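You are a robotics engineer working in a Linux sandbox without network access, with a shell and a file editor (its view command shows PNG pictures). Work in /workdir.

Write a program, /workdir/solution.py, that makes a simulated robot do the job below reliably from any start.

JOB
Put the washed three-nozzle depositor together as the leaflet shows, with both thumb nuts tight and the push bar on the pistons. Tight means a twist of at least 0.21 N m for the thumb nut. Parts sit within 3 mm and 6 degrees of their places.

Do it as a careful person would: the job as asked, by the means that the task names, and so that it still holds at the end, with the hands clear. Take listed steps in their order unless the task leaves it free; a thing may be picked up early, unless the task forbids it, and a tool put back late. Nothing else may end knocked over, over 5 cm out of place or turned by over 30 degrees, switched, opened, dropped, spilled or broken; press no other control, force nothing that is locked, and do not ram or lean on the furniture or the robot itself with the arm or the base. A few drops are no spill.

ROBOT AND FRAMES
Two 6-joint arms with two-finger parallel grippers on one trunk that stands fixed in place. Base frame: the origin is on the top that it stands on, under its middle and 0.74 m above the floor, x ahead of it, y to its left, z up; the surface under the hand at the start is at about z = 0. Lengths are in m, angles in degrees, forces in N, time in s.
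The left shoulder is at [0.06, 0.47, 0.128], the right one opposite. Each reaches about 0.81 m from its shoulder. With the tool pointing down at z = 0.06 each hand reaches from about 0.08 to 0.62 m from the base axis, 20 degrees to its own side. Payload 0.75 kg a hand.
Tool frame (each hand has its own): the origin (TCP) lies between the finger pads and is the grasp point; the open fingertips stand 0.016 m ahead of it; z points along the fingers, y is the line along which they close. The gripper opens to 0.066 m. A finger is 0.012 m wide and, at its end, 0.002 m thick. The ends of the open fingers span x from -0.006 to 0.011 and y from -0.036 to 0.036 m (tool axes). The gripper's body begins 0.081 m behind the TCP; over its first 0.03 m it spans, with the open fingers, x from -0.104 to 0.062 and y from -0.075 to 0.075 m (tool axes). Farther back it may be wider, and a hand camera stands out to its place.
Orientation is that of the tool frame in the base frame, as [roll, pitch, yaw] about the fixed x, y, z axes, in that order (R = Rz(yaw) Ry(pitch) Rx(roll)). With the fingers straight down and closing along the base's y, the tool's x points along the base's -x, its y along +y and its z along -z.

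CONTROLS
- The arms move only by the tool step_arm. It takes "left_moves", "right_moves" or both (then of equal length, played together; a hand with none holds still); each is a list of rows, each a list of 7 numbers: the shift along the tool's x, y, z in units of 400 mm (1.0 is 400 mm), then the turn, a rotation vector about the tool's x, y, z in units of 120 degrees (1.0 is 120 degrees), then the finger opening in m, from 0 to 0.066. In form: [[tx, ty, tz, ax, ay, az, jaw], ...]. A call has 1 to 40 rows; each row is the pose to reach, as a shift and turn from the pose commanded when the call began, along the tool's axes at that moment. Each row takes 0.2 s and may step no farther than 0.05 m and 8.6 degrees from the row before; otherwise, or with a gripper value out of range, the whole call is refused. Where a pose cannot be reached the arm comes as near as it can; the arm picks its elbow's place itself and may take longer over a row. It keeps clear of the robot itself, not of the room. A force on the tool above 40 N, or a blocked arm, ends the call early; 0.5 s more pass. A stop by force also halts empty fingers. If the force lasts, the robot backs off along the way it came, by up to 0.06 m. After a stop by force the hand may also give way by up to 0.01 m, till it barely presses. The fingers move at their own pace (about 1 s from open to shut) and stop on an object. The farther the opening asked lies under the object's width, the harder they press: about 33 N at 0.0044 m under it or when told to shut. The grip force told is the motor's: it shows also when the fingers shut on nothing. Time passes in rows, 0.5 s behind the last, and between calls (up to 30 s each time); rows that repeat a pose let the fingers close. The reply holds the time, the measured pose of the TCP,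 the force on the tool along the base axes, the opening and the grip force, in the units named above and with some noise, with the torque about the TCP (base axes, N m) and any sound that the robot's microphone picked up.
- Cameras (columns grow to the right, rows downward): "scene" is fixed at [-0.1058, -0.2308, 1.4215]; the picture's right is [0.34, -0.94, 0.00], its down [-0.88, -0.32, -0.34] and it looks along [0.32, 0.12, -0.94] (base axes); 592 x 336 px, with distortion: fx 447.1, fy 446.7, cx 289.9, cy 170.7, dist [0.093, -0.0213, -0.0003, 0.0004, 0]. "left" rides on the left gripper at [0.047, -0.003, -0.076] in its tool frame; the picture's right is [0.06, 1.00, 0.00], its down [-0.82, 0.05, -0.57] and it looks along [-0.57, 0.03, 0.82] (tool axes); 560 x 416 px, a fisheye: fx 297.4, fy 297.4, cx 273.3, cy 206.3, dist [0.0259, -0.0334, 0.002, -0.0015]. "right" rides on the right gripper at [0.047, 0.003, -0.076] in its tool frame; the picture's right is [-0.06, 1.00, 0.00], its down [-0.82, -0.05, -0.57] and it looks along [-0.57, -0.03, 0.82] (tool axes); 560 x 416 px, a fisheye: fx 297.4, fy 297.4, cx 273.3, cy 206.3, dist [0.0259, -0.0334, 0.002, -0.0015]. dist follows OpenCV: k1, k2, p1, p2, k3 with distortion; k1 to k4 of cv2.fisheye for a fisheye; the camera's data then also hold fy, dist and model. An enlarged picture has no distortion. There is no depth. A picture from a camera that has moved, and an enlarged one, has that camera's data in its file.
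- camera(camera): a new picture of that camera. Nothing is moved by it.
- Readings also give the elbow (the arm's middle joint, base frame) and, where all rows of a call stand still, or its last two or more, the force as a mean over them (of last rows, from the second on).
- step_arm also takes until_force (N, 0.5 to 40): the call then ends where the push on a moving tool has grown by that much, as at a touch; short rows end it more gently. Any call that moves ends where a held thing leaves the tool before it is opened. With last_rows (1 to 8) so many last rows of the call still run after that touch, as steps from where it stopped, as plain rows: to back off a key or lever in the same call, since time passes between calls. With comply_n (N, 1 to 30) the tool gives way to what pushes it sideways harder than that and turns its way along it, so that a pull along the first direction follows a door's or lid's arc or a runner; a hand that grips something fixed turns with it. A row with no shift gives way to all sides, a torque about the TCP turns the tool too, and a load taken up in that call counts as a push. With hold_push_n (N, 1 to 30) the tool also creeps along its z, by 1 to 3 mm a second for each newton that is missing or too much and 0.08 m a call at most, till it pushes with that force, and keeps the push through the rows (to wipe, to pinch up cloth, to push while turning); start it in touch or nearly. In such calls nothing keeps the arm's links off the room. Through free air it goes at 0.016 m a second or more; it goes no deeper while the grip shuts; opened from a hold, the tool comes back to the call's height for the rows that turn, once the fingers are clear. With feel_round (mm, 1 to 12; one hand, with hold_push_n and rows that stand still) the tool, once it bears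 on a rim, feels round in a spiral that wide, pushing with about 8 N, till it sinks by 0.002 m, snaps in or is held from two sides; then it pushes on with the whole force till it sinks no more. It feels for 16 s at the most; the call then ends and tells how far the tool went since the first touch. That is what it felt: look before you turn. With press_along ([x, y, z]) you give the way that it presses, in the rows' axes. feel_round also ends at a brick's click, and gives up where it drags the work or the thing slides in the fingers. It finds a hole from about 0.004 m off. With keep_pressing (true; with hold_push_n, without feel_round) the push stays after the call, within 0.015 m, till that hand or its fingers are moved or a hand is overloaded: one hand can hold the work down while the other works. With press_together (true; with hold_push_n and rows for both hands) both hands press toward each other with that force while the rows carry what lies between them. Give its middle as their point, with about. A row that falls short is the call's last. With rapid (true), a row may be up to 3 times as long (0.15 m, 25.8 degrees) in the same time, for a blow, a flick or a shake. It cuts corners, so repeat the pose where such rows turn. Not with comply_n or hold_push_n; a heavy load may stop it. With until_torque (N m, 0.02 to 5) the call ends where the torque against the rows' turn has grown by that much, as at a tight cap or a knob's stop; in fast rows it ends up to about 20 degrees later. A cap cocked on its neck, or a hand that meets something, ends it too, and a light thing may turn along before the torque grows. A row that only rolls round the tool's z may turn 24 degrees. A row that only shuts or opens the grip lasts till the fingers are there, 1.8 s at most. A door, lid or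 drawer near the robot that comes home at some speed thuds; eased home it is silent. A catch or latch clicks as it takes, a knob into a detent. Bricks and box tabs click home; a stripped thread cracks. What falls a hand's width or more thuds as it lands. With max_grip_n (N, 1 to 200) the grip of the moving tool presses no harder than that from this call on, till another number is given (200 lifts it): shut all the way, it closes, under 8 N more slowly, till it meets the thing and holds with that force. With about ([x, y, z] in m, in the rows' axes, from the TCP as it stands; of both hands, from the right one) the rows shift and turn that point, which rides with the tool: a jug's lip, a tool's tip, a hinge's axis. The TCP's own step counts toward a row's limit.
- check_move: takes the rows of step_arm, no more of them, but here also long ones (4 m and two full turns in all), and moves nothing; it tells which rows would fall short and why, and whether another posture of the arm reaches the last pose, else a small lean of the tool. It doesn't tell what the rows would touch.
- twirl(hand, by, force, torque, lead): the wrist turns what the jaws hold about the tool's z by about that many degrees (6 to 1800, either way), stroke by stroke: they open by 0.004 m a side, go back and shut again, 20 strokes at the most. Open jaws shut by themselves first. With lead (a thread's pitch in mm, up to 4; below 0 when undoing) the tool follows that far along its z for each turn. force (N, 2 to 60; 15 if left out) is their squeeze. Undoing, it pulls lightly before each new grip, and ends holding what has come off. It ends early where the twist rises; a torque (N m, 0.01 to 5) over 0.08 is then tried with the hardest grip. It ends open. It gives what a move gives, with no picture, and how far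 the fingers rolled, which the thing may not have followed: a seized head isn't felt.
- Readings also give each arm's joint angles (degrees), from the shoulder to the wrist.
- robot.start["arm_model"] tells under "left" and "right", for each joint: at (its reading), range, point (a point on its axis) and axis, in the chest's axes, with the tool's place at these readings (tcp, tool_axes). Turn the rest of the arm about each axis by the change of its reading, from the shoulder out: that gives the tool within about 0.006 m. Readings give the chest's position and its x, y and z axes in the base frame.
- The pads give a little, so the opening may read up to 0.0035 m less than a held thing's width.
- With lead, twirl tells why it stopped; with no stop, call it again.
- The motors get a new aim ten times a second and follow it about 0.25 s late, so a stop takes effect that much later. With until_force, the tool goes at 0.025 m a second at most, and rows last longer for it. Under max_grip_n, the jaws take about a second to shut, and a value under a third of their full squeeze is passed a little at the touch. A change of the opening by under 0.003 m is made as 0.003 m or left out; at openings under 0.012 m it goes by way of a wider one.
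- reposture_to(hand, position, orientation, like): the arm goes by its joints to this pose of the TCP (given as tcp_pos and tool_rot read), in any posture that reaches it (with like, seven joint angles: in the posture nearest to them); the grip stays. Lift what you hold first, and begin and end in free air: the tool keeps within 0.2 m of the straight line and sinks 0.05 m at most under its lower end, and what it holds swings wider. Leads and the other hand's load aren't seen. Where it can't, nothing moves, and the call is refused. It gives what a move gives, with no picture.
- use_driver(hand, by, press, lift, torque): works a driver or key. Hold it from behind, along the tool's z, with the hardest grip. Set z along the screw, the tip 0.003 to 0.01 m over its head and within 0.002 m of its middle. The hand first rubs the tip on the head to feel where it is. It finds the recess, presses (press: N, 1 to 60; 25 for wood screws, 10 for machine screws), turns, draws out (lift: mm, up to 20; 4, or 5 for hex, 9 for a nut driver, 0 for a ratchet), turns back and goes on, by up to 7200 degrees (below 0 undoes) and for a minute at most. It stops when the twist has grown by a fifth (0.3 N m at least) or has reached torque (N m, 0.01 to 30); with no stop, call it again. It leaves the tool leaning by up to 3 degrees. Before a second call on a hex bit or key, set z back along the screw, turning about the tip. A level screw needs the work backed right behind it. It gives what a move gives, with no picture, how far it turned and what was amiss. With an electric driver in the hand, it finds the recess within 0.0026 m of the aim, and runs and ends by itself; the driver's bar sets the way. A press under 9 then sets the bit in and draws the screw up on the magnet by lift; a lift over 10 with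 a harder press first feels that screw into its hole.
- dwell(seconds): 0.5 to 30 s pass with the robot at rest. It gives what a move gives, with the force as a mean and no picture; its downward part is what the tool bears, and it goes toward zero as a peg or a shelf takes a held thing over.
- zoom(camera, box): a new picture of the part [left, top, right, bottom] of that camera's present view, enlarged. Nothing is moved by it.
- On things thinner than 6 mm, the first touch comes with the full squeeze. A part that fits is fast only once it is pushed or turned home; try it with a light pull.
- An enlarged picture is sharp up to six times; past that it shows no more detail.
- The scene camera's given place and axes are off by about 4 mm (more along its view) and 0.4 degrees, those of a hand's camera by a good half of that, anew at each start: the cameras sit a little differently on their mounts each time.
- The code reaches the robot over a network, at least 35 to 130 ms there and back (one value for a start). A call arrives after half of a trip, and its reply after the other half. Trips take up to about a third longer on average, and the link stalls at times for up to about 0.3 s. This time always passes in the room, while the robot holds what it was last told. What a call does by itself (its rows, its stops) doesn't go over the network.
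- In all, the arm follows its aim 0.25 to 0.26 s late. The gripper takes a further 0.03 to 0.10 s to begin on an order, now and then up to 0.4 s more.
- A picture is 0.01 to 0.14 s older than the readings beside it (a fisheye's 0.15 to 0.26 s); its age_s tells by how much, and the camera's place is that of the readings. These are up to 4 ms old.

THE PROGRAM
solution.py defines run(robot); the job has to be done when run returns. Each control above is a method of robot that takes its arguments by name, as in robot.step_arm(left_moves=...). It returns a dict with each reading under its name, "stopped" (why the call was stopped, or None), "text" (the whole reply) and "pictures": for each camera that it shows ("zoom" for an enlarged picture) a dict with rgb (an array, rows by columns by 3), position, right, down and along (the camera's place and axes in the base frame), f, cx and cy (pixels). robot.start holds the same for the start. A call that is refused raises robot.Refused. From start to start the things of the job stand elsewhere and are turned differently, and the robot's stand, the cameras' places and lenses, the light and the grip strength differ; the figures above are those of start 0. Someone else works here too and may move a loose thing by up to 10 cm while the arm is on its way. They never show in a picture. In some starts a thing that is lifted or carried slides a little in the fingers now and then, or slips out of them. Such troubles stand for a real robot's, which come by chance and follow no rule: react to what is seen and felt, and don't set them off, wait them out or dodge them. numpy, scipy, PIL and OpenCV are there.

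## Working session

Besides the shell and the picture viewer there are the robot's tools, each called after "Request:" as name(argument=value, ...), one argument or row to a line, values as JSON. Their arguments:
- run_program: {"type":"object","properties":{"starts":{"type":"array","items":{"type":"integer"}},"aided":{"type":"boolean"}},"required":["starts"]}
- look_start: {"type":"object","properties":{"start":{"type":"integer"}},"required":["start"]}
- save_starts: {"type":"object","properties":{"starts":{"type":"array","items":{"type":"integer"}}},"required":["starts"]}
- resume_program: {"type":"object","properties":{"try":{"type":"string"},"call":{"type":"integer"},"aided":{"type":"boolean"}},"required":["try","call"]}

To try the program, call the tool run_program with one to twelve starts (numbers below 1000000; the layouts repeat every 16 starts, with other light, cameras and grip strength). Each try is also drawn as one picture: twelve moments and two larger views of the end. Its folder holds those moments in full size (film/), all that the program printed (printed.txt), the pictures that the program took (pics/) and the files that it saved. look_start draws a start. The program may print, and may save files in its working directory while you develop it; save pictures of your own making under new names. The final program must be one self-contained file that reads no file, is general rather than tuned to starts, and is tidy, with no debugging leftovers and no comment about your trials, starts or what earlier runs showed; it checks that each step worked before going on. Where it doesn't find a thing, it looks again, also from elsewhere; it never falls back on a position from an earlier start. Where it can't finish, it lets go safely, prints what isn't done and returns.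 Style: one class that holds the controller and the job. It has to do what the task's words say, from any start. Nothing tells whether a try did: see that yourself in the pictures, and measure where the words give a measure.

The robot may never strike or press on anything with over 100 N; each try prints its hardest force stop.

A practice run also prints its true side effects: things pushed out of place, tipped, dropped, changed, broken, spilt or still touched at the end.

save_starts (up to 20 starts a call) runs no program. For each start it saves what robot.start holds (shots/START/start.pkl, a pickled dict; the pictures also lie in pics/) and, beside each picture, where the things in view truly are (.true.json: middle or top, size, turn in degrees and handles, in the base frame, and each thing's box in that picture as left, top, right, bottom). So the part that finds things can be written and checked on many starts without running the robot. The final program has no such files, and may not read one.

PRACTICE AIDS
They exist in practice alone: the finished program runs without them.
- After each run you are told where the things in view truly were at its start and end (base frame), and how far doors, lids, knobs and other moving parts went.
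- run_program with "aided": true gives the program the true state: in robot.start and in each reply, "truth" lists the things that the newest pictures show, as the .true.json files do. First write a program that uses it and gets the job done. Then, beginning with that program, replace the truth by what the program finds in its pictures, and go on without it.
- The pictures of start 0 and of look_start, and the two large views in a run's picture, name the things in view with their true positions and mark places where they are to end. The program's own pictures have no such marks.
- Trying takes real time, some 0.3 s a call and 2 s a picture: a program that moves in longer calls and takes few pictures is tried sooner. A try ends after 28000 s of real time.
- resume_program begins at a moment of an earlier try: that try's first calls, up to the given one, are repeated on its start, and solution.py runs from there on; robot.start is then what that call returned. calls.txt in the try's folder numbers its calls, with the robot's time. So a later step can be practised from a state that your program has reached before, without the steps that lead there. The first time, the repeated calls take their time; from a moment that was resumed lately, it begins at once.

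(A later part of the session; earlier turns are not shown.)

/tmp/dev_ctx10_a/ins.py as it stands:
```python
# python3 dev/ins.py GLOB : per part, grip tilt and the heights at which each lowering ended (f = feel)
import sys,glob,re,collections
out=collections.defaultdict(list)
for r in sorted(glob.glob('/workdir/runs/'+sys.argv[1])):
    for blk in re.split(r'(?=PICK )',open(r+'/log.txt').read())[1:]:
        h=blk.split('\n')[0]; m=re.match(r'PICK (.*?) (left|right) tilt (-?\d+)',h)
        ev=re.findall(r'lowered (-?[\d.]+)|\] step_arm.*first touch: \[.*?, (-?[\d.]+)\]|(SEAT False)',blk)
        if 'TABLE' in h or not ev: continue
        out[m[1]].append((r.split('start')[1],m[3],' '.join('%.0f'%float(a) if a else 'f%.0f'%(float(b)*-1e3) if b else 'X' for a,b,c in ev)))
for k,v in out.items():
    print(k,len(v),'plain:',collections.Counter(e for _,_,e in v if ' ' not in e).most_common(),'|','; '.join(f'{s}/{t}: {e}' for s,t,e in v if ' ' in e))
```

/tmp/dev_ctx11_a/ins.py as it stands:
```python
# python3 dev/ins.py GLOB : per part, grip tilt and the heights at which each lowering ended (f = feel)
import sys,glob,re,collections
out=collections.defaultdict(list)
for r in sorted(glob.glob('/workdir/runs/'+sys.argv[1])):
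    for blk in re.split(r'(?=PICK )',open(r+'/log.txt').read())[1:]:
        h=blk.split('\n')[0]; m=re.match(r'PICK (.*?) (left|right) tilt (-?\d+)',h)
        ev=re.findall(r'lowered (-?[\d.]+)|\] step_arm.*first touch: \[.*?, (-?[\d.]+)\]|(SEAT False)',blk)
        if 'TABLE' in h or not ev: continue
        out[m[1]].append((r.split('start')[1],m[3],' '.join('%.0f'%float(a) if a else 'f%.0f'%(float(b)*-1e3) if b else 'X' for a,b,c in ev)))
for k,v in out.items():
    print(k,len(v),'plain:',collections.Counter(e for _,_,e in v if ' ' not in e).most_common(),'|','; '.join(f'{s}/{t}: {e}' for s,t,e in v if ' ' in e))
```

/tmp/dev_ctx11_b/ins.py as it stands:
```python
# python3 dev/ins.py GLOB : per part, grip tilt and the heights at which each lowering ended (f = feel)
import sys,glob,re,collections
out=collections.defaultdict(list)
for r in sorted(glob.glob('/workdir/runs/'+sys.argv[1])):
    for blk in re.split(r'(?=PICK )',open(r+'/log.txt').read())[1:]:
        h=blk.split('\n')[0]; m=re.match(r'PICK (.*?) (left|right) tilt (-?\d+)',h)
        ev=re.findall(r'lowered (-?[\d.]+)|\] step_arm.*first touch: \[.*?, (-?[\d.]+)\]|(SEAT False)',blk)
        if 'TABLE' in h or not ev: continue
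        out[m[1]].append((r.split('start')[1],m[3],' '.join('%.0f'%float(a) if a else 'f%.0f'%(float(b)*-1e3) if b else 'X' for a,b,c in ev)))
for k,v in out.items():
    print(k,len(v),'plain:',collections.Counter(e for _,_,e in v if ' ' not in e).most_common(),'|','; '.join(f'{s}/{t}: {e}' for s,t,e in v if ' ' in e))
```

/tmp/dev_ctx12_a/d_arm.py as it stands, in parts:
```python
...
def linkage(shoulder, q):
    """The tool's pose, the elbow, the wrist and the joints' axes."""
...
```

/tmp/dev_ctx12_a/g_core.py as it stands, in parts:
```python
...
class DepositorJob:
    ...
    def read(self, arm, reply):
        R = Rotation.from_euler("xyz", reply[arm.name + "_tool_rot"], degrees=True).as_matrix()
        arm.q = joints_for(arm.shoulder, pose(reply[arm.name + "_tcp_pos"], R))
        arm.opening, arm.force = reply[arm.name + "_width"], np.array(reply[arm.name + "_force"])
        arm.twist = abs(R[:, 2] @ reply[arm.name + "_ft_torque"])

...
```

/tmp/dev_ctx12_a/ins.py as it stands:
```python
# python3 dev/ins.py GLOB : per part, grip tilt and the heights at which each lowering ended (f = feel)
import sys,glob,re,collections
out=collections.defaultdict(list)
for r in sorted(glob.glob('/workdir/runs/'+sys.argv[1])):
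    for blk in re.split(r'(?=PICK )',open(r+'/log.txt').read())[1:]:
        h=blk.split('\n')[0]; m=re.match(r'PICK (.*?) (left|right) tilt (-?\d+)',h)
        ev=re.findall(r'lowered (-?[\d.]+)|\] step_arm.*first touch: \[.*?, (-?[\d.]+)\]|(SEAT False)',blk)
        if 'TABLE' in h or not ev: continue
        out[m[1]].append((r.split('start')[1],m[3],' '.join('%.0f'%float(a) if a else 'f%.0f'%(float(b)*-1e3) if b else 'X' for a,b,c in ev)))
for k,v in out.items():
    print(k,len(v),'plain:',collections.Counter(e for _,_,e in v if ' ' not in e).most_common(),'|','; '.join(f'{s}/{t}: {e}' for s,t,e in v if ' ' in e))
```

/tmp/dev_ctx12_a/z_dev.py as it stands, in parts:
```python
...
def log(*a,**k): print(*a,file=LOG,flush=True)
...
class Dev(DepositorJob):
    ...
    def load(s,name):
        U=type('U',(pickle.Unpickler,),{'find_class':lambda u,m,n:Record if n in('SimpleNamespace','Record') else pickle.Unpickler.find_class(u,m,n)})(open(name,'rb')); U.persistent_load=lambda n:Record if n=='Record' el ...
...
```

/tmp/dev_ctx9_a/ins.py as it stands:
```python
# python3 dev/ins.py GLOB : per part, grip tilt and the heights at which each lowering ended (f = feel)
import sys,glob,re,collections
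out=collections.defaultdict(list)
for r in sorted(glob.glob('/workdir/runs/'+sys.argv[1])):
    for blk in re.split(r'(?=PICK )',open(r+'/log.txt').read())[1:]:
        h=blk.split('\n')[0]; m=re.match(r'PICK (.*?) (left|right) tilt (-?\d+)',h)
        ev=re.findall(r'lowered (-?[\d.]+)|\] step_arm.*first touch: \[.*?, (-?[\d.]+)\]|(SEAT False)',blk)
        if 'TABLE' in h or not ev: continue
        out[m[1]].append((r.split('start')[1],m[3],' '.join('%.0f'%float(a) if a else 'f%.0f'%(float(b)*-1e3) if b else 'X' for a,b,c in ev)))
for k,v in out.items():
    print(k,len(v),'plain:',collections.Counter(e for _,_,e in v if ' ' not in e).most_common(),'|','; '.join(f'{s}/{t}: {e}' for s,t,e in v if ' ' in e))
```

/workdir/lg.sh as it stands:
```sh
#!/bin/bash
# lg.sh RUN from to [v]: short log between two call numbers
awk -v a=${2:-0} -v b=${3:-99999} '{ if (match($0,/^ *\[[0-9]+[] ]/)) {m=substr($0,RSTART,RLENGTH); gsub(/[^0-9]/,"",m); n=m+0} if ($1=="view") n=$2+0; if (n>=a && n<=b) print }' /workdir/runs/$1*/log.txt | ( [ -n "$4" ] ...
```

```bash
cd /workdir && python3 - <<'E'
import glob,re
for r in sorted(glob.glob('runs/049_*')):
    rows=re.findall(r'TRIAL (\w)\w+ tilt (\S+) elbow (\S+) bias (\S+) pivoted before (\S+) slid (\S+) (\S+) h (\S+) (\S+) (.*) (\d+) s',open(r+'/log.txt').read())
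    line=''
    for a,t,e,b,p,sx,sz,h,how,n,s in rows:
        if b=='0.0': line+=f'\n{r[-2:]} {a} t{t} e{e}:'
        if float(p)>1.5 or abs(float(sz))>1.5: line+=f' <p{p} s{sz}>'
        line+=' .' if how=='None' else f' [{b}:{float(h):.0f} {how[0]} {n}]'
    print(line,end='')
E
grep -n "force on\|SETBACK" runs/049_start76/log.txt | cut -c1-160 | head -12
```

```text
62 l t-45 e103: . <p2.0 s0.0> . <p2.5 s0.1> . . <p2.4 s-0.2> .
62 r t-30 e71: . . . . <p1.7 s0.1> .
62 r t-15 e61: . . . . <p0.5 s2.6> [2.5:66 h 2]
64 r t45 e77: . . . [2.0:68 h 1] .
64 r t45 e86: . . . <p1.7 s0.0> . .
64 l t-15 e73: . . . <p1.6 s-0.0> . .
65 r t-30 e58: [0.0:62 w ('then hop', 1)] . [1.5:63 h 6] [2.0:62 w ('then hop', 1)] [2.5:63 h 1]
65 r t-30 e75: . . . . .
65 l t45 e83: . <p2.4 s-0.2> . <p2.2 s0.1> . <p2.2 s0.1> . <p1.8 s0.2> .
66 r t-30 e60: [0.0:64 w ('then hop', 1)] . [1.5:63 h None] [2.0:63 w ('then hop', 3)] .
66 r t-30 e76: . . . . .
66 r t45 e96: . . . . .
71 r t-30 e64: . . . . .
71 r t-30 e79: . <p2.3 s-0.0> . [1.5:63 h 3] . .
71 r t-15 e73: . . . . .
72 l t-45 e105: . <p3.3 s0.1> . <p2.6 s0.0> [1.5:65 h 1] <p3.4 s-0.0> . <p2.7 s-0.3> .
72 r t-30 e63: [0.0:63 w 1] [1.0:63 h None] . . <p1.7 s0.0> .
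72 r t-30 e75: [0.0:63 w ('then hop', 1)] . [1.5:66 h 1] . [2.5:66 w 2]
73 r t45 e67: . . . . .
73 r t45 e74: . [1.0:69 w 1] . [2.0:69 h 2] .
73 r t-30 e76: . . . . .
76 r t45 e72: . . . [2.0:76 w 1] .
76 l t60 e112: <p0.2 s-1.9> [0.0:65 h 4] <p2.7 s0.2> . <p1.3 s7.1> . <p0.6 s5.5> . <p0.4 s2.0> [2.5:64 w 1]
76 r t90 e106: . . <p2.1 s0.6> . [2.0:67 h 2] <p3.7 s6.3> .274:[942 t1205 r2141 c69] SETBACK Setback('the piston slipped in the hand')
313:  [1076] step_arm: stops so far: 1, the hardest at 40 N | stopped in row 4 (right hand): the force on the tool passed its limit at 40 N (the readings are fr
316:  [1081] step_arm: stops so far: 2, the hardest at 40 N | stopped in row 3 (right hand): the force on the tool passed its limit at 40 N (the readings are fr
319:  [1090] step_arm: stops so far: 3, the hardest at 40 N | stopped in row 4 (right hand): the force on the tool passed its limit at 40 N (the readings are fr
324:  [1114] step_arm: stops so far: 4, the hardest at 40 N | stopped in row 4 (right hand): the force on the tool passed its limit at 40 N (the readings are fr
327:  [1118] step_arm: stops so far: 5, the hardest at 40 N | stopped in row 4 (right hand): the force on the tool passed its limit at 40 N (the readings are fr
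330:  [1124] step_arm: stops so far: 6, the hardest at 40 N | stopped in row 4 (right hand): the force on the tool passed its limit at 40 N (the readings are fr
333:  [1129] step_arm: stops so far: 7, the hardest at 40 N | stopped in row 2 (right hand): the force on the tool passed its limit at 40 N (the readings are fr
```

```bash
cd /workdir && cat > /tmp/tr.py <<'E'
import re,sys
for a in sys.argv[1:]:
    st,ks=a.split(':'); t=open(f'/workdir/runs/049_start{st}/log.txt').read()
    blocks=t.split('\nTRIAL')
    for k in map(int,ks.split(',')):
        b=blocks[k]; b=b[b.rfind('  view'):]
        print(st,k,' '.join(f'{float(h):.1f}|{f}' if h else o for h,f,o in re.findall(r'\(\S+ \S+ (\S+)\|(-?\d+)\)|(\^|~\S+|passed its limit)',b)))
E
python3 /tmp/tr.py 65:0,1,2,5,6 66:0,1,2,5,10 72:0,5,6,7 62:0,5 73:0,5 76:5,6,10,11,12
```

```text
65 0 78.0|0 71.4|3 68.5|9 65.6|8 63.8|10 63.3|-3 62.9|-2 62.3|13 ~60.8|-6 ~58.9|-7 ~57.2|-7 ^ 57.0|5 57.2|7 57.3|-11 57.4|0
65 1 69.0|11 65.4|9 63.9|10 63.4|11 63.1|4 60.6|-2 58.2|13 57.8|12
65 2 76.1|6 71.3|11 70.3|13 65.2|3 63.0|5 63.0|12 ^ 63.1|-15 63.4|5 63.3|-7 63.2|1 ^ 63.3|0 63.0|9 63.3|-5 63.1|-10 ^ 63.1|-6 62.7|10 62.5|1 62.3|-9 ^ 62.2|-16 62.5|7 62.5|4 62.1|5 ^ 61.7|-3 62.1|9 62.1|-7 62.2|-3 ^ 62.2|-17 62.3|10 60.3|1 55.5|13 55.0|8
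65 5 75.2|6 71.7|7 67.6|7 64.4|8 63.3|7 61.8|8 59.5|9 56.5|10 52.3|8
65 6 75.7|7 72.3|8 68.1|7 64.5|8 62.1|10 61.5|10 57.4|10 56.7|6 53.1|10
66 0 78.2|8 73.9|9 70.6|8 67.2|8 64.4|7 64.4|8 63.7|8 63.7|-3 ~61.5|-5 ~59.3|-6 ~57.5|-7 ^ 57.5|-5 57.7|6 57.6|5 57.4|-5
66 1 75.0|4 73.3|0 69.5|0 69.1|0 67.5|8 64.2|9 62.6|3 60.9|12 56.5|11 55.0|9 54.5|11
66 2 76.3|6 73.4|9 71.2|9 67.0|5 63.7|10 63.5|9 63.7|10 62.9|-4 ^ 63.0|-14 63.0|8 63.0|9 63.0|-6 ^ 62.9|-14 63.2|8 63.2|0 62.8|-2 ^ 62.9|-11 63.1|6 62.9|-6 62.9|-6 ^ 62.9|-15 62.8|8 63.1|8 63.0|-7 ^ 63.0|-14 63.0|7 62.8|3 62.6|-2 ^ 62.7|-6 62.8|8 62.5|10 62.1|4 ^ 62.5|-13 62.5|8 62.5|8 62.6|-7
66 5 72.7|0 68.4|4 67.3|7 64.3|6 63.0|8 59.4|8 55.3|6 53.1|9
66 10 74.3|3 71.2|3 68.4|5 64.5|5 64.1|7 62.9|8 59.9|8 56.8|9 53.7|8
72 0 73.3|5 70.4|5 67.8|6 66.0|5 63.8|8 62.9|6 60.7|10 58.3|8 53.3|11
72 5 78.1|8 73.3|8 68.8|7 66.1|7 63.8|7 62.7|9 62.7|-6 62.7|4 62.9|15 ~56.4|-4 53.3|9
72 6 69.3|7 66.6|-1 64.9|5 63.0|7 62.9|18 ^ 63.7|-13 65.2|8 63.9|5 63.5|-6 63.6|17 ^ 64.3|-12 65.3|4 65.0|9 63.5|6 63.0|17 ^ 63.8|-13 64.3|12 64.0|3 63.3|-1 ^ 63.7|-11 64.3|7 64.4|-8 63.6|15 ^ 64.4|-12 64.7|7 63.9|7 63.7|2 ^ 63.8|-11 63.8|5 63.8|7 63.7|0 ^ 64.4|-13 64.8|7 64.7|5 62.9|10 62.8|10 62.5|19
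72 7 77.4|5 74.5|3 69.3|6 64.9|8 63.0|9 62.9|9 60.5|9 58.9|0 56.7|9 56.1|3 50.7|9
62 0 76.7|4 72.4|6 68.3|6 66.0|5 63.0|6 62.9|7 59.2|9 57.9|9 53.5|9
62 5 76.6|8 72.6|0 68.9|5 65.1|7 63.4|8 63.2|4 63.3|-6 61.8|10 57.3|12 53.8|10
73 0 72.2|6 69.9|6 67.1|5 64.3|3 63.6|9 60.9|0 60.4|6 59.2|9 55.0|9 50.2|9
73 5 74.5|5 72.7|4 69.6|5 65.6|5 65.6|5 65.7|1 63.2|-2 60.5|9 56.7|10 54.0|10
76 5 74.1|6 69.6|5 67.2|6 65.3|7 65.0|6 64.8|7 64.7|14 ^ 65.0|-7 65.9|6 65.8|9 65.5|9 ^ 65.6|-6 65.4|5 65.4|9 65.3|10 ^ 65.4|-9 65.5|7 65.0|6 64.4|10 ^ 64.6|-6 65.0|6 64.6|9 61.5|7 58.9|9 57.6|9 52.0|6
76 6 75.4|5 72.5|5 69.7|5 65.6|7 65.3|8 65.1|7 62.3|9 59.7|10 57.3|9 52.8|10
76 10 75.5|3 70.9|3 68.6|5 64.9|4 61.3|4 61.4|6 60.7|7 57.8|7 57.1|9 53.4|6
76 11 73.7|3 71.3|3 68.2|3 64.4|4 61.9|4 61.9|5 60.9|8 58.6|7 55.4|9 52.8|10
76 12 passed its limit 56.0|7 56.0|4 53.0|9
```

```bash
cd /workdir && cat runs/048_start72/printed.txt runs/048_start73/printed.txt runs/048_start76/printed.txt; ls runs/048_start72; for s in 72 73 76; do grep -n "feel_round" runs/048_start$s/calls.txt | cut -c1-150; done; sed -n 700,703p runs/048_start72/calls.txt | cut -c1-300; cat dev/pz.py; W=250 ./lg.sh 049_start76 925 945 v; W=200 ./lg.sh 049_start76 1070 1082
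```

```text
Setback: the piston won't go into its place.
Setback: the piston is no longer where it was.
Setback: the piston doesn't show in its place.
The depositor is put together.
Setback: the piston is no longer where it was.
Setback: the piston doesn't show in its place.
The depositor is put together.
Setback: the piston slipped in the hand.
Setback: the piston doesn't show in its place.
The depositor is put together.
calls.txt
film
film.png
pics
printed.txt
solution.py
700 945.1 s step_arm
701 946.1 s dwell
702 946.2 s zoom
703 947.3 s step_arm
# python3 dev/pz.py RUNDIR lo hi cols size [step]: the program's own zooms between two call numbers
import sys,glob,cv2,numpy as np,re
r,lo,hi,cols,size=sys.argv[1],*map(int,sys.argv[2:6]); step=int(sys.argv[6]) if len(sys.argv)>6 else 1
T={int(l.split()[0]):l.split()[1] for l in open(f'/workdir/runs/{r}/calls.txt')}
fs=sorted((int(re.search(r'(\d+)_zoom',f)[1]),f) for f in glob.glob(f'/workdir/runs/{r}/pics/*_zoom.png')); ims=[]
for n,f in [x for x in fs if lo<=x[0]<=hi][::step]:
    im=cv2.resize(cv2.imread(f),(size,size),interpolation=cv2.INTER_AREA); cv2.putText(im,f'{n} t{T.get(n)}',(2,14),0,.5,(0,255,255),2); ims.append(im)
print(len(ims),len(fs),fs[-1][0]); ims+=[0*ims[0]]*(-len(ims)%cols)
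cv2.imwrite('/workdir/pics/s.png',np.vstack([np.hstack(ims[i:i+cols]) for i in range(0,len(ims),cols)]))
 view 927 left f612 piston d:0.65(0.2,0.0) frame:0.93(0.5,0.0) clamp pl:0.84(0.2,0.1) piston:0.54(3.8,1.9)
(-0.6 -3.2 74.3|3) (0.7 -2.6 72.3|6) (1.9 -1.1 70.9|7) (1.7 -3.0 65.2|4) (1.1 -2.1 64.5|7) (-0.8 -0.2 64.3|10) (-1.1 -0.8 64.2|9) ~59.0|4 (-0.1 -1.6 58.4|8) (-0.3 -1.3 56.6|10) (0.0 -2.2 53.4|10) [941 t1204] 
TRIAL left tilt 60 elbow 108 bias 2.5 pivoted before 0.4 slid -0.0 2.0 h 64.2 wiggle 1 6 s
[942 t1205] SETBACK Setback('the piston slipped in the hand')
[942 t1205] saved sb942.pkl
[944 t1209] SURVEY [256.19 47.54 76.19]
 [1076] step_arm: stops so far: 1, the hardest at 40 N | stopped in row 4 (right hand): the force on the tool passed its limit at 40 N (the readings are from after the stop)
 [1081] step_arm: stops so far: 2, the hardest at 40 N | stopped in row 3 (right hand): the force on the tool passed its limit at 40 N (the readings are from after the stop)
(-0.3 -1.4 56.0|7) (-0.4 -1.1 56.0|4) (-0.2 -0.0 53.0|9) [1084 t1447] 
TRIAL right tilt 90 elbow 105 bias 1.5 pivoted before 2.1 slid 0.2 0.6 h 53.0 None None 0 s
```

```bash
cd /workdir && python3 dev/ins.py '049_*' | grep piston; for s in 72 73 76; do awk -v s=$s 'NR>1 && $2-p>6.5 && $1>600 {printf "%s:%.0f ",$1,$2-p} {p=$2} END{print "<-" s}' runs/048_start$s/calls.txt; done; W=700 ./lg.sh 047_start62 735 790 | sed 's/(\S* \S* /(/g' | cut -c1-420; python3 - <<'E'
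import re,glob
for r in sorted(glob.glob('/workdir/runs/049_*')):
    t=open(r+'/log.txt').read(); t=t[t.index('step11.pkl'):t.index('step12.pkl')]
    for l in t.split('\n'):
        if 'lowered' in l and r[-2:] in('72','76'): print(r[-2:],' '.join(f'{float(h):.0f}|{f}' for h,f in re.findall(r'\(\S+ \S+ (\S+)\|(-?\d+)\)',l)),l[l.index('lowered'):])
E
```

```text
piston 28 plain: [('0', 7), ('-1', 4), ('1', 4), ('2', 2), ('-0', 2), ('-4', 1), ('4', 1), ('12', 1)] | 65/-30: 57 f18 1; 65/45: -0 X X; 73/-30: 2 X X; 76/45: 76 2; 76/90: -1 X X; 76/-15: -0 X
607:7 636:8 662:9 678:17 699:17 716:17 735:10 751:7 757:10 777:7 807:10 880:23 904:7 989:7 <-72
643:14 653:10 672:11 756:9 792:8 801:7 839:22 851:9 867:8 889:17 919:8 927:9 950:23 951:7 959:9 <-73
621:12 639:13 681:8 739:17 753:17 772:17 788:17 809:12 813:7 817:9 821:8 826:9 829:8 858:7 891:21 902:9 952:7 973:7 <-76
[736 t955] surveyed; missing []
(25.5|9) (25.2|16) (25.1|13) (24.8|17) [742 t978] lowered 24.8 elbow 91
[744 t981] SURVEY [351.5 -24.04 24.76]
[756 t1000] LEAD [239.19 223.18 48.87]
[776 t1027] LACK 0.00 9 None
72 76|6 75|5 69|6 66|7 62|11 60|7 59|10 56|7 53|12 44|10 34|7 26|8 18|10 12|9 8|6 5|6 1|10 -0|6 -1|15 lowered -0.6 elbow 99
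72 75|11 71|10 68|9 65|6 62|-1 61|3 61|11 59|10 56|-3 51|11 43|11 32|10 24|10 16|8 13|9 9|4 2|8 -1|7 -1|11 lowered -0.8 elbow 65
72 74|7 71|7 68|5 65|6 64|7 63|8 58|-2 56|9 53|10 46|8 39|9 29|10 24|8 13|9 8|10 4|6 1|9 0|9 0|13 lowered 0.0 elbow 80
76 76|9 76|6 76|6 lowered 76.3 elbow 76
76 76|5 69|0 66|6 65|8 62|6 62|6 59|8 56|9 52|8 46|8 38|8 28|8 20|9 13|9 10|8 6|4 3|7 2|12 2|13 lowered 2.2 elbow 87
76 24|6 18|5 13|6 12|10 12|14 lowered 12.0 elbow 124
76 74|6 72|6 68|6 64|4 62|7 61|10 60|8 58|11 54|9 46|9 38|9 28|10 20|9 13|9 9|10 8|9 4|10 0|8 -1|11 lowered -0.7 elbow 116
76 50|7 44|9 34|8 24|9 18|8 12|9 7|8 3|8 -1|9 -1|10 lowered -1.4 elbow 106
76 0|7 lowered -0.0 elbow 84
```

```bash
cd /workdir && python3 dev/pz.py 048_start76 722 830 6 230 && cp pics/s.png pics/s1.png && python3 dev/pz.py 048_start72 664 752 6 230 && python3 -c "
import cv2,numpy as np
cv2.imwrite('pics/s.png',np.vstack([cv2.imread('pics/s1.png'),cv2.imread('pics/s.png')]))"; sed -n 725,756p runs/048_start76/calls.txt | awk '{printf "%s:%s %s; ",$1,$2,substr($4,1,4)}'
```

```text
13 146 1037
9 149 1051
725:1002.7 step; 726:1009.0 step; 727:1010.2 dwel; 728:1010.3 zoom; 729:1011.9 step; 730:1013.0 dwel; 731:1013.1 zoom; 732:1014.3 step; 733:1015.4 dwel; 734:1015.6 zoom; 735:1016.5 step; 736:1017.4 step; 737:1018.2 step; 738:1019.1 step; 739:1035.9 step; 740:1036.7 step; 741:1037.6 step; 742:1038.8 step; 743:1040.0 dwel; 744:1040.1 zoom; 745:1041.1 step; 746:1042.3 dwel; 747:1042.4 zoom; 748:1043.4 step; 749:1044.2 step; 750:1045.1 step; 751:1045.9 step; 752:1046.8 step; 753:1063.7 step; 754:1064.7 step; 755:1065.6 step; 756:1066.6 step; 
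```

View /workdir/pics/s.png

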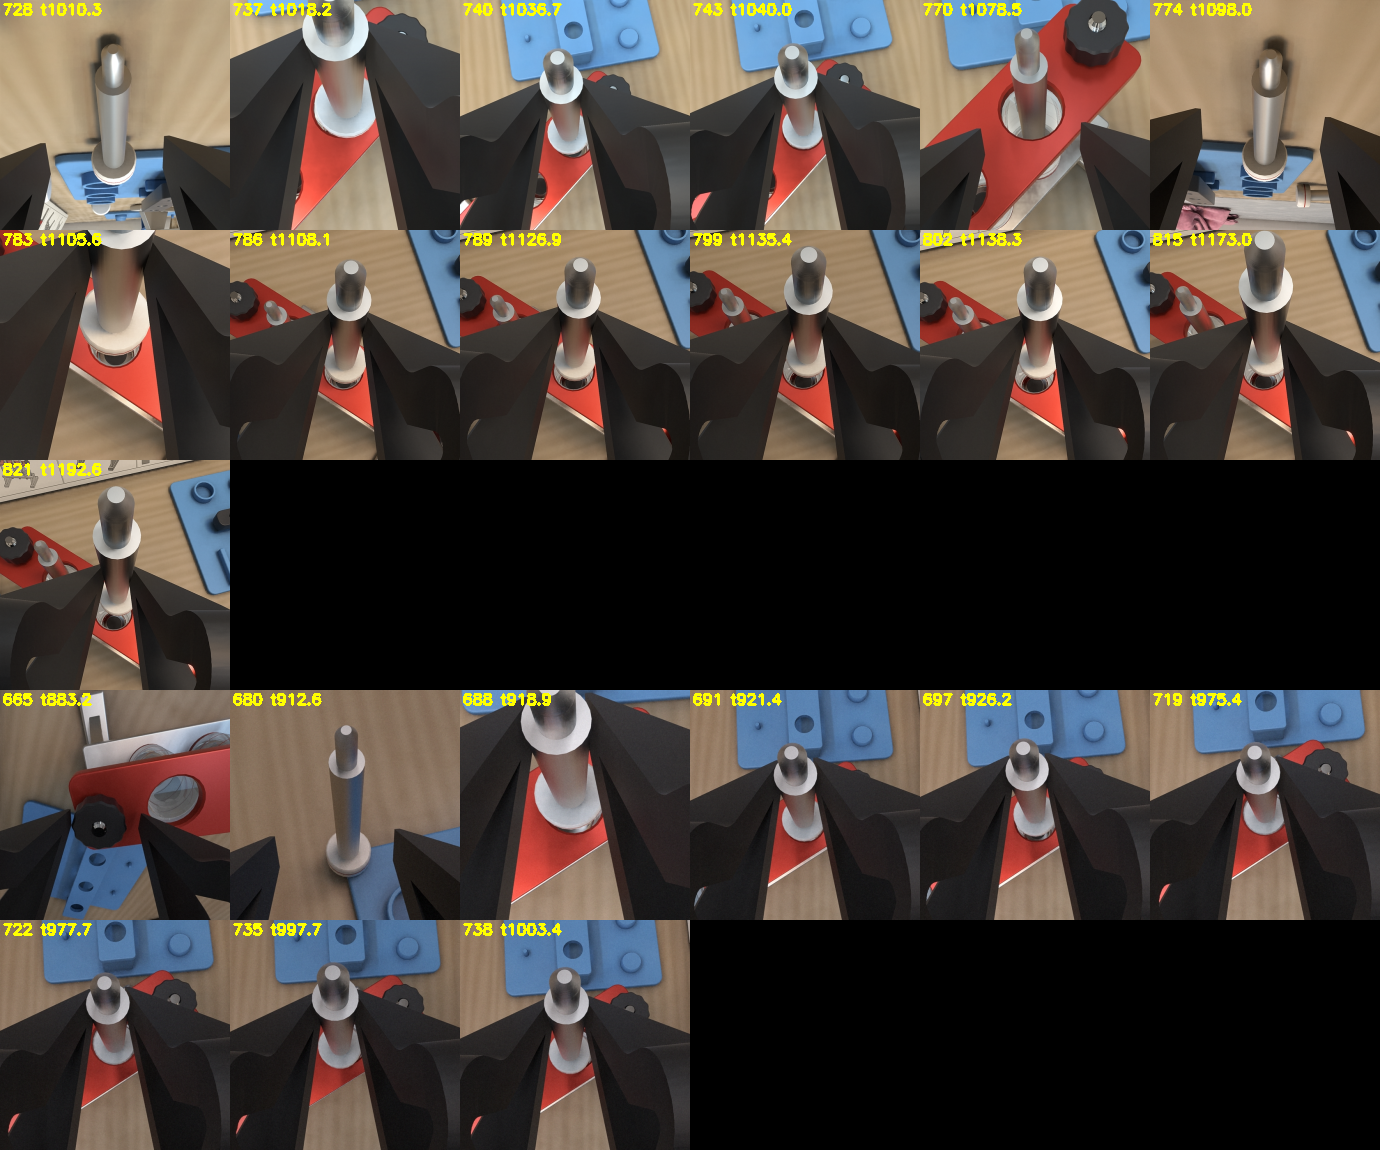

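```bash
cd /workdir && n=$(grep -o "\[[0-9]* t[0-9]* r[0-9]* c[0-9]*\] lowered 76.3" runs/049_start76/log.txt | grep -o "[0-9]*" | head -1); echo $n; W=330 ./lg.sh 049_start76 $((n-45)) $((n+12)) v; python3 - $n <<'E'
import pickle,sys,numpy as np
n=int(sys.argv[1]); np.set_printoptions(suppress=True,precision=2,linewidth=200)
f=open('/workdir/runs/049_start76/rec.pkl','rb')
try:
    while 1:
        d=pickle.load(f)
        if n-13<=d['n']<=n+14: print(d['n'],np.degrees(d['q']),np.degrees(d['aim']-d['q']),d['F'])
except EOFError: pass
E
```

```text
773
 view 730 right f614 barrel d:0.80(0.2,0.0) frame:0.98(0.8,0.0) clamp pl:0.70(0.9,0.1) piston:0.68(2.6,1.5)
 view 733 right f606 barrel d:0.80(0.2,0.0) frame:0.93(1.1,0.0) clamp pl:0.79(0.9,0.1) piston:0.71(0.1,0.0)
(1.0 -0.9 76.1|3) (1.7 -2.7 75.9|4) (1.1 -3.3 76.0|7) (0.6 -3.1 76.0|7) ~67.8|0 (0.3 0.9 66.0|4) (-0.0 -1.3 66.0|5) (0.9 -0.8 62.1|4) (0.9 -0.7 59.3|8) (1.0 -1.1 56.9|10) (1.5 -0.4 53.4|5) [744 t997] 
TRIAL right tilt 45 elbow 76 bias 2.0 pivoted before 1.5 slid 0.2 -0.1 h 76.0 wiggle 1 9 s
 view 747 right f612 barrel d:0.81(0.2,0.1) frame:0.94(0.6,0.0) clamp pl:0.78(0.7,0.1) piston:0.67(2.4,1.4)
 view 750 right f609 barrel d:0.80(0.2,0.1) frame:0.93(1.1,0.1) clamp pl:0.75(0.9,0.1) piston:0.70(0.1,0.1)
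(-0.1 -0.7 75.4|3) (-0.1 -0.4 75.4|4) (-0.3 -1.2 75.7|1) (-0.6 -2.8 68.6|-3) (0.6 -2.0 66.2|4) (0.8 -1.4 66.3|4) (0.5 -3.7 66.6|0) (0.5 -3.1 62.1|0) (0.7 -2.2 59.3|6) (0.9 -1.7 58.8|7) (0.6 -3.1 51.7|0) [762 t1013] 
TRIAL right tilt 45 elbow 76 bias 2.5 pivoted before 1.5 slid 0.0 0.0 h 51.7 None None 0 s
 view 765 right f609 barrel d:0.81(0.1,0.0) frame:0.91(1.5,0.1) clamp pl:0.65(1.0,0.2) piston:0.67(3.9,2.2)
 view 768 right f606 barrel d:0.81(0.2,0.0) frame:0.96(1.4,0.0) clamp pl:0.65(1.1,0.2) piston:0.62(0.1,0.1)
(-2.1 -1.8 76.4|9) (-1.7 -1.2 76.0|6) (-0.9 -0.1 76.3|6) [773 t1023] lowered 76.3 elbow 76
 view 777 right f603 barrel d:0.78(0.1,0.0) frame:0.95(2.1,0.1) clamp pl:0.76(0.6,0.4) piston:0.64(1.7,0.9)
 view 783 right f604 barrel d:0.81(0.1,0.0) frame:0.82(2.5,0.1) clamp pl:0.68(1.0,0.1) piston:0.65(1.0,0.6)
(-0.9 -0.4 75.6|5) (-0.4 1.2 69.4|0) (-0.7 1.3 66.5|6) (-0.9 -0.7 64.8|8) (-1.2 -1.0 61.8|6) (-1.2 -1.0 61.8|6) (-0.2 0.0 59.2|8) (0.4 0.5 55.8|9) (0.4 0.3 52.4|8) (0.0 0.1 45.7|8) (0.3 0.1 37.6|8) (-0.1 -0.5 27.6|8) (0.0 -0.6 20.0|9) (-0.0 -0.7 13.3|9) (0.2 -0.3 9.7|8) (0.2 -0.2 5.6|4) (0.3 -0.2 3.0|7) (-1.3 -1.3 2.1|12) (-1.2 
760 [ 58.39  19.74  75.93  33.75  47.35 130.25] [ 0.52 -0.13  0.92  0.48  0.53  0.41] [12.3 14.3  6.2]
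761 [ 58.31  19.35  76.83  34.47  46.68 129.16] [0.6  0.25 0.65 0.35 0.73 0.59] [12.  12.9  7. ]
762 [ 58.25  20.47  76.14  34.77  47.34 128.66] [0.74 1.61 0.45 0.1  0.61 1.03] [ -3.5 -10.5   0.7]
763 [ 57.82  19.44  70.72  31.67  52.04 133.35] [ 0.17 -1.08 -0.36 -0.54  0.28  0.65] [-0.8  0.8 -7.7]
766 [ 57.85  18.67  74.73  35.28  48.16 130.05] [ 0.16 -1.1   0.51  0.34 -0.17 -0.35] [11.8 15.7  3.5]
769 [ 57.91  18.71  75.34  36.26  47.56 128.58] [ 0.1   1.04  0.32 -0.17  0.03  0.2 ] [-4.3 -6.2 -0.8]
770 [ 57.88  18.8   75.17  35.23  47.69 129.47] [ 0.06  0.96 -0.53 -0.05  0.51  0.19] [ -7.6 -13.   -5.4]
771 [ 57.89  18.82  75.74  36.43  46.58 128.49] [ 0.02  0.94  0.52  0.09  0.47 -0.21] [5.7 6.9 9.2]
772 [ 57.71  18.85  75.77  36.87  46.9  127.86] [ 0.15  0.9   0.78 -0.86  0.99  0.24] [2.1 2.9 6.2]
773 [ 57.67  18.71  75.79  36.59  47.11 128.26] [ 0.52  1.03  1.09 -1.11  0.78  0.55] [3.9 4.6 6.7]
774 [ 58.59  18.67  76.75  37.37  44.85 127.69] [-0.4   1.08  0.14 -1.89  3.04  1.12] [ -6.3 -10.    8.8]
775 [ 58.65  19.08  75.16  35.29  47.25 129.49] [ 0.03 -1.66 -1.22  0.21 -0.15  0.72] [ -7.8 -14.5  -6.3]
778 [ 57.87  19.1   75.49  36.92  47.32 128.38] [-0.27 -2.49  0.02  0.02 -1.04  0.16] [ 5.5 11.1  7.9]
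779 [ 57.74  18.9   75.81  35.14  46.92 128.4 ] [-0.22 -3.17  0.08  0.61 -1.    0.16] [4.8 8.7 5.4]
780 [ 57.66  18.86  76.1   35.81  46.76 128.38] [-0.15 -3.8  -0.18  1.28 -0.86  0.15] [ 6.7 10.5 -0.1]
781 [ 57.75  18.46  75.46  36.37  47.49 128.28] [ 0.06 -4.04 -0.63  0.97 -0.93  0.26] [ 1.2  1.4 -8. ]
784 [ 58.06  18.32  76.4   35.8   46.07 128.13] [ 0.16 -3.97  0.06  0.47 -1.27  0.47] [11.  15.   2.4]
785 [ 58.13  18.26  76.99  36.31  45.3  127.29] [ 0.17 -1.67 -0.16  0.73 -0.91  0.71] [2.1 1.4 5.8]
786 [ 58.04  18.63  77.27  36.23  45.36 127.24] [ 0.27 -1.82 -0.28  0.82 -0.96  0.76] [-4.2 -7.3 -0.8]
787 [ 58.04  18.64  77.87  36.61  44.73 126.72] [ 0.34 -1.82 -0.01  1.36 -1.2   0.22] [1.8 1.  6.1]
```

```bash
cd /workdir && cat dev/d_arm.py | sed -n 60,117p; cat > /tmp/fe.py <<'E'
import pickle,glob,numpy as np,re
src=''.join(open('/workdir/dev/'+f).read() for f in('a_geom.py','b_parts.py','c_vision.py','d_arm.py')); exec(src)
np.set_printoptions(suppress=True,precision=1,linewidth=200)
def recs(r):
    f=open(r+'/rec.pkl','rb'); out=[]
    try:
        while 1: out.append(pickle.load(f))
    except Exception: return out
def off(d):
    sh=np.array([.06,.47*(1 if d['arm']=='left' else -1),.128]); a,b=linkage(sh,np.array([d['aim'],d['q']])).tool; return (a-b)[:3,3]*1e3,b[:3,3]*1e3
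if __name__=='__main__':
  for r in sorted(glob.glob('/workdir/runs/04[79]_*')+glob.glob('/workdir/runs/037_*')):
    R=recs(r)
    for i,d in enumerate(R):
        if 'feel_round' in d['o']:
            z0=off(d)[1][2]
            print(r[-11:-8],r[-2:],d['n'],'e%.0f'%np.degrees(d['q'][2]),(d['stopped'] or '-')[:12],'sank %.0f'%(off(R[i-1])[1][2]-z0),' '.join('%s%.0f/%.0f'%('g' if 'max_grip_n' in e['o'] else '',off(e)[1][2]-z0,off(e)[0][2]) for e in R[i+1:i+6]))
E
python3 /tmp/fe.py
```

```text
    """How far each joint stays behind its command."""
    load = abs(gravity_torques(shoulder, linkage(shoulder, q))[1])
    return np.array([0.1, 0.42 + 0.08 * load, 0.42, 0.18, 0.24, 0.16]) * DEG


def strain(q):
    """A cost for postures near the joints' limits, infinite beyond them, and for a stretched arm, which is unsteady."""
    room = np.minimum(q - LOWEST, HIGHEST - q)
    cost = ((1 - room / (np.array([10, 10, 22, 50, 16, 20]) * DEG)).clip(0) ** 2).sum(axis=-1)
    cost = cost + ((60 * DEG - q[..., 2]).clip(0) / (18 * DEG)) ** 2
    return np.where(room.min(axis=-1) < 0, np.inf, cost + 0.1 * q[..., 3] ** 2 + 0.02 * q[..., 5] ** 2)


def body_balls(shoulder, q, balls):
    """The balls of a hand, given in its tool's axes, of its forearm and of the upper arm's knee, placed in the world."""
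    arm = linkage(shoulder, q)
    centres = balls[:, :3] @ np.swapaxes(arm.tool[..., :3, :3], -1, -2) + arm.tool[..., None, :3, 3]
    along = np.linspace(0.15, 1, 6)[:, None]
    forearm = arm.wrist[..., None, :] * (1 - along) + arm.elbow[..., None, :] * along
    knee = shoulder + (about(Z, q[..., 0]) @ about(Y, q[..., 1]))[..., None, :, 2] * UPPER_ARM * np.cos(KINK)
    return np.concatenate([centres, forearm, knee], axis=-2), np.vstack([balls[:, 3:], np.tile([0.035, 0.015], (6, 1)), [0.05, 0.01]])


def gaps(points, T, form, within):
    """Distances from points to a shape, good where they are less than within (one number, or one for each point)."""
    local = T[:3, :3].T @ points.reshape(-1, 3).T - (T[:3, 3] @ T[:3, :3])[:, None]
    distance = np.broadcast_to(within, points.shape[:-1]).flatten()
    near = np.flatnonzero(outside_of(local, form.corners) < distance)
    local = local[:, near]
    for part in form.solids if len(near) else ():
        close = outside_of(local, part.corners) < distance[near]
        to_part = (part.planes[:, :3] @ local[:, close] + part.planes[:, 3:]).max(axis=0, initial=-1)
        distance[near[close]] = np.minimum(distance[near[close]], to_part)
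    return distance.reshape(points.shape[:-1])


def outside_of(columns, corners):
    """How far points, given as columns, lie outside the box round the corners."""
    low, high = corners.min(axis=0)[:, None], corners.max(axis=0)[:, None]
    return (np.abs(columns - (low + high) / 2) - (high - low) / 2).max(axis=0)


def rows_needed(shoulder, a, b, shift, rotation):
    """Into how many steps the way between two postures must be cut to keep each under a shift and a rotation."""
    tools = linkage(shoulder, np.linspace(a, b, 5)).tool
    steps = np.array([step_between(A, B) for A, B in zip(tools, tools[1:])])
    return 1 + int(4 * max(np.linalg.norm(steps[:, :3], axis=1).max() / shift, np.linalg.norm(steps[:, 3:], axis=1).max() / rotation))


def rows_between(shoulder, a, b):
    return list(np.linspace(a, b, 1 + rows_needed(shoulder, a, b, 0.048, 8.4 * DEG))[1:])


def eased(a, b, shoulder):
    """Postures from a to b that slow down toward the end, where the arm would else cut the corner."""
    count = rows_needed(shoulder, a, b, 0.04, 7.6 * DEG)
    steps = np.r_[0.5, np.ones(count - 1), 0.4, 0.1]
    return [a + (b - a) * share for share in np.cumsum(steps) / steps.sum()]
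037 50 221 e63 stopped in r sank 15 g-0/0 31/19 7/-8 -24/-7 -50/-6
037 54 1134 e69 stopped in r sank 7 -0/-14 -6/-18 -12/-18 -23/-16 -32/-17
037 55 642 e60 stopped in r sank 7 g-0/0 21/2 115/1 123/4 99/2
037 57 476 e66 stopped in r sank 7 18/-3 12/-9 11/-3 7/11 7/8
037 57 487 e68 - sank 3 -0/10 5/12 7/12 3/26 3/5
037 57 498 e69 - sank 3 0/10 7/10 3/24 3/3 3/-1
037 57 509 e66 - sank 1 -0/6 1/23 4/28 3/25 3/31
037 57 522 e68 stopped in r sank 8 20/3 57/-3 111/3 102/5 128/2
047 62 878 e78 - sank 64 -0/1 g-0/2 33/22 112/18 70/5
047 62 931 e72 stopped in r sank 64 -0/3 g-1/4 41/15 122/9 -111/-7
047 63 229 e74 stopped in r sank 14 g0/-0 32/-4 172/1 -51/-5 -66/-4
047 64 714 e77 stopped in r sank 67 -1/5 g-2/6 24/10 -128/-1 -144/5
047 65 691 e63 stopped in r sank 41 -0/2 -7/-19 -10/-21 -12/-22 -16/-22
047 66 639 e69 - sank 65 -0/13 g-9/22 -1/38 100/35 -8/3
049 65 836 e55 stopped in r sank 18 -5/-17 -13/-21 -23/-20 -25/1 -26/-3
049 71 310 e65 stopped in r sank 14 g-1/1 28/16 -45/-1 -65/-5 -96/-4
049 76 425 e72 stopped in r sank 14 g-0/0 16/15 125/2 121/-1 27/-3
049 76 774 e77 - sank 2 0/27 0/27 -2/34 -3/43 6/49
```

```bash
cd /workdir
W=190 ./lg.sh 049_start76 942 1050 v | sed 's/(\S* \S* \(\S*|\S*\))/\1/g' | grep -v "view.*[^n]:[0-9.]*([0-9.,]*)$" | head -40; python3 - <<'E'
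import sys; sys.path.insert(0,'/tmp')
from fe import *
import collections
out=collections.defaultdict(list)
for r in sorted(glob.glob('/workdir/runs/04[79]_*')):
    R={d['n']:d for d in recs(r)}; t=open(r+'/log.txt').read()
    for blk in re.split(r'(?=PICK )',t)[1:]:
        name=re.match(r'PICK (.*?) (left|right)',blk)[1]
        for n in map(int,re.findall(r'\[(\d+) [^\]]*\] lowered',blk)):
            if n+1 in R and 'max_grip_n' in R[n+1]['o']: out[name].append([off(R[n])[0][2],np.linalg.norm(off(R[n])[0][:2]),(off(R[n+1])[1]-off(R[n])[1])[2],np.linalg.norm((off(R[n+1])[1]-off(R[n])[1])[:2])])
for k,v in out.items(): v=np.array(v); print(k,len(v),'cmd z, cmd xy, drop, side: median',np.median(v,0),'extreme',np.abs(v).max(0))
E
```

```text
[942 t1205] SETBACK Setback('the piston slipped in the hand')
[942 t1205] saved sb942.pkl
[944 t1209] SURVEY [256.19 47.54 76.19]
[946 t1225] LACK 0.06 16 None
 view 948 right f381 
[949 t1234] LACK 0.75 16 None
 view 951 right f380 
[955 t1240] surveyed; missing []
24.5|6 18.0|5 13.2|6 12.1|10 12.0|14 [962 t1270] lowered 12.0 elbow 124
[964 t1273] SURVEY [224.55 147.27 12.01]
 view 967 left f381 
[968 t1286] LACK 0.00 9 None
 view 970 left f380 
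 found piston [216 159 11] tilt 95 sup 0.57 fill 0.52 | off 6 tilt 95
[975 t1296] surveyed; missing []
[975 t1296] PICK piston left tilt -60 z 96 cost 2.80 from [282.14 159.7 16.78] 95 to [256.9 47.49 76.2 ] 
 view 979 left f448 barrel d:0.91(1.6,0.1) frame:0.73(1.8,0.3) piston:0.46(0.9,1.6)
[983 t1315] picked True 0.0128
[985 t1324] LACK 0.38 16 piston
 view 990 left f277 piston d:0.71(0.4,0.1) frame:0.75(0.4,0.1) clamp pl:0.69(0.8,0.5) piston:0.80(0.6,0.8)
 view 993 left f275 piston d:0.73(0.1,0.0) frame:0.84(0.2,0.0) clamp pl:0.70(0.5,0.3) piston:0.81(0.0,0.0)
74.5|6 71.8|6 68.3|6 64.3|4 62.3|7 61.0|10 59.8|8 57.9|11 54.4|9 46.4|9 (-0.1 -0.8
[1017 t1353] SEAT True piston est [256.89 47.35 141.04] tilt 0.1 yaw -149.4 T[0.253, 0.045, 0.142] tilt 0 yaw -153.0
[1017 t1353] PICK piston right tilt 90 z 96 cost 4.23 from [ 466.41 -310.64 17.45] 95 to [208.47 18.49 76.15] 
 view 1017 left f402 piston d:0.57(0.5,0.0) frame:0.52(1.2,0.4) clamp pl:0.68(0.8,0.5) piston:0.82(1.3,0.2)
 view 1021 right f525 piston d:0.52(1.3,0.1) piston:0.64(2.3,1.4)
[1025 t1381] picked True 0.0128
 view 1033 right f366 clamp pl:0.71(0.6,0.0) piston:0.72(0.8,0.8)
 view 1039 right f366 frame:0.97(0.4,0.1) clamp pl:0.71(0.3,0.0) piston:0.70(0.1,0.0)
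75.5|3 70.9|3 68.6|5 64.9|4 61.3|4 61.4|6 60.7|7 57.8|7 57.1|9 53.4|6 [1050 t14
TRIAL right tilt 90 elbow 106 bias 0.0 pivoted before 0.8 slid 1.0 0.3 h 53.4 None None 0 s
nozzle 48 cmd z, cmd xy, drop, side: median [-17.6   3.   -0.4   0.5] extreme [24.9  5.6  4.9  5.6]
barrel 47 cmd z, cmd xy, drop, side: median [-16.4   2.2  -0.3   0.3] extreme [22.6  4.3  7.8  2.1]
clamp plate 16 cmd z, cmd xy, drop, side: median [-11.1   1.7  -0.7   0.5] extreme [18.2  3.5  5.   1.6]
thumb nut 41 cmd z, cmd xy, drop, side: median [-14.1   2.1  -0.7   0.6] extreme [20.4  7.7  5.4  4.2]
piston 59 cmd z, cmd xy, drop, side: median [-21.1   4.3  -5.7   1.4] extreme [38.  11.3 25.5  6.2]
push bar 17 cmd z, cmd xy, drop, side: median [-21.3   3.1  -5.8   0.9] extreme [26.5  4.8 11.9  3.5]
```

```bash
cd /workdir && grep -n "shows(\|\.feel\|stand_over\|seat_round" dev/[a-k]_*.py | cut -c1-170; cat dev/seatstat.py
```

```text
dev/g_core.py:22:def shows(form, support):
dev/g_core.py:184:        if best and shows(thing.form, best[0].support):
dev/g_core.py:215:        return [shows(thing.form, self.measure(view, arm, thing, self.slacks(thing)) or 0) for thing in things]
dev/h_moves.py:237:    def seat_round(self, thing, margin):
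dev/h_moves.py:298:        seat = self.seat_round(arm.held, 0)
dev/h_moves.py:331:                self.feel(arm)
dev/h_moves.py:358:            arm = arm or self.stand_over(self.place(seat)[:3, 3])
dev/i_find.py:4:    def stand_over(self, point):
dev/i_find.py:97:        return [self.overview(arm) for arm in map(self.stand_over, points) if arm]
dev/j_job.py:203:                arm = self.stand_over(self.where(self.frame)[:3, 3] + Z * seats[0].pose[2, 3])
dev/j_job.py:231:            if arm.held and (arm.held is self.frame or arm.opening < EMPTY or self.seat_round(arm.held, -2 * MM)):
dev/j_job.py:241:            if self.frame and thing.parent is None and (seat := self.seat_round(thing, 0.03)):
# support of full and empty seats in saved views
exec(open('/workdir/dev/off.py').read())
rng=np.random.default_rng(0); out=[]; ROD=shape("rod",[PISTON.edges[PISTON.edges[:,2]>.075]],PISTON.solids,round=True)
for r in sorted(glob.glob("/workdir/runs/047*")+glob.glob("/workdir/runs/034*")+glob.glob("/workdir/runs/031*")):
    r=os.path.basename(r)
    for n in shots(r):
        d=shot(r,n); fr=[T for T,f in d['items'] if f is FRAME]
        if not fr or d['held'] or d['f']<420 and abs(d['f']-381)<3: continue
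        bodies=[(T,f) for T,f in d['items']]
        def at(form,x,z): return [i for i,(T,f) in enumerate(bodies) if f is form and np.linalg.norm(T[:3,3]-apply(fr[0],np.array([x,0,z])*MM))<.01]
        for k,(form,places,z,_,_) in enumerate(LEAFLET_STEPS):
            if form is not PISTON or not all(at(LEAFLET_STEPS[k-1][0],x,LEAFLET_STEPS[k-1][2]) for x in LEAFLET_STEPS[k-1][1]): continue
            if k<5 and any(at(LEAFLET_STEPS[k+1][0],x,LEAFLET_STEPS[k+1][2]) for x in LEAFLET_STEPS[k+1][1]): continue
            for x in places:
                i=at(form,x,z); T=fr[0]@pose(np.array([x,0,z+7.5*(form is NUT)])*MM)
                if form is NUT and i and abs(bodies[i[0]][0][2,3]-T[2,3])>.001: continue
                px,dep=project(d['view'],d['cam'],apply(T,[Z*0,Z*form.height]))
                if px.min()<0 or px.max()>560 or dep.min()<.05: continue
                sights=[Record(view=d['view'],camera=d['cam'],bodies=[(B,f.solids) for j,(B,f) in enumerate(bodies) if j not in i])]
                base=spread_of((3,3,1.5) if form is BAR else (.5,.5,1.5),1.5 if form in (PISTON,BAR) else .7); sl=spread_of((.1,.1,.3),.7) if form is PISTON else spread_of(.1,.1)
                fs=[fit(sights,T,base+w*sl+spread_of(.4,.2),ROD if form is PISTON else form,rng) for w in (.25,4,36)]; fs=[f for f in fs if f]
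                if not fs: continue
                b=fs[0]
                for f in fs[1:]:
                    if b.support<=WELL_SEEN and f.support>b.support+max(.06,7/f.count): b=f
                out.append((form.name,bool(i),b.support,b.count,angle(d['cam'][:3,3]-T[:3,3],Z)/DEG,r,n,x))
pickle.dump(out,open('/tmp/seatstat.pkl','wb'))
for form in PARTS:
    for full in (True,False):
        v=np.array([o[2] for o in out if o[0]==form.name and o[1]==full])
        if len(v): print(form.name,full,len(v),np.percentile(v,[0,2,10,50,90,98,100]))
```

```bash
cd /workdir && sed -e 's/ROD if form is PISTON else form/form/; s/+glob.glob("\/workdir\/runs\/031\*")/+glob.glob("\/workdir\/runs\/049*")+glob.glob("\/workdir\/runs\/037*")/; s/ or d\[.f.\]<420 and abs(d\[.f.\]-381)<3//' dev/seatstat.py > /tmp/ss.py && time python3 /tmp/ss.py && python3 - <<'E'
import pickle,numpy as np
o=pickle.load(open('/tmp/seatstat.pkl','rb')); np.set_printoptions(precision=2,suppress=True)
for full in (True,False):
    for lo,hi in((0,6),(6,10),(10,15),(15,22),(22,35),(35,90)):
        v=np.array([x[2] for x in o if x[1]==full and lo<=x[4]<hi])
        if len(v): print(full,lo,hi,len(v),np.sort(v)[:4],np.median(v).round(2),np.sort(v)[-4:])
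print([(round(x[2],2),round(x[4]),x[5],x[6]) for x in o if x[1] and x[2]<.55])
E
```

```text
piston True 258 [0.54 0.64 0.71 0.8  0.86 0.88 0.92]
piston False 235 [0.   0.07 0.11 0.19 0.51 0.59 0.73]
True 0 6 3 [0.54 0.65 0.79] 0.65 [0.54 0.65 0.79]
True 6 10 3 [0.66 0.75 0.75] 0.75 [0.66 0.75 0.75]
True 10 15 21 [0.64 0.64 0.71 0.73] 0.8 [0.83 0.84 0.84 0.86]
True 15 22 52 [0.61 0.64 0.64 0.66] 0.78 [0.88 0.89 0.89 0.9 ]
True 22 35 64 [0.59 0.62 0.67 0.68] 0.8 [0.87 0.87 0.87 0.92]
True 35 90 115 [0.62 0.66 0.66 0.7 ] 0.8 [0.88 0.88 0.88 0.88]
False 0 6 30 [0.43 0.44 0.45 0.47] 0.52 [0.62 0.62 0.62 0.73]
False 6 10 30 [0.28 0.3  0.4  0.4 ] 0.46 [0.54 0.56 0.58 0.6 ]
False 10 15 23 [0.06 0.17 0.25 0.25] 0.32 [0.39 0.39 0.4  0.4 ]
False 15 22 95 [0.06 0.07 0.08 0.08] 0.17 [0.35 0.38 0.38 0.46]
False 22 35 40 [0.06 0.07 0.08 0.1 ] 0.14 [0.28 0.28 0.35 0.38]
False 35 90 16 [0.04 0.07 0.09 0.1 ] 0.14 [0.18 0.2  0.23 0.28]
[(np.float64(0.54), 4, '034_start47', 820)]
real	0m57.321s
user	0m53.293s
sys	0m2.200s
```

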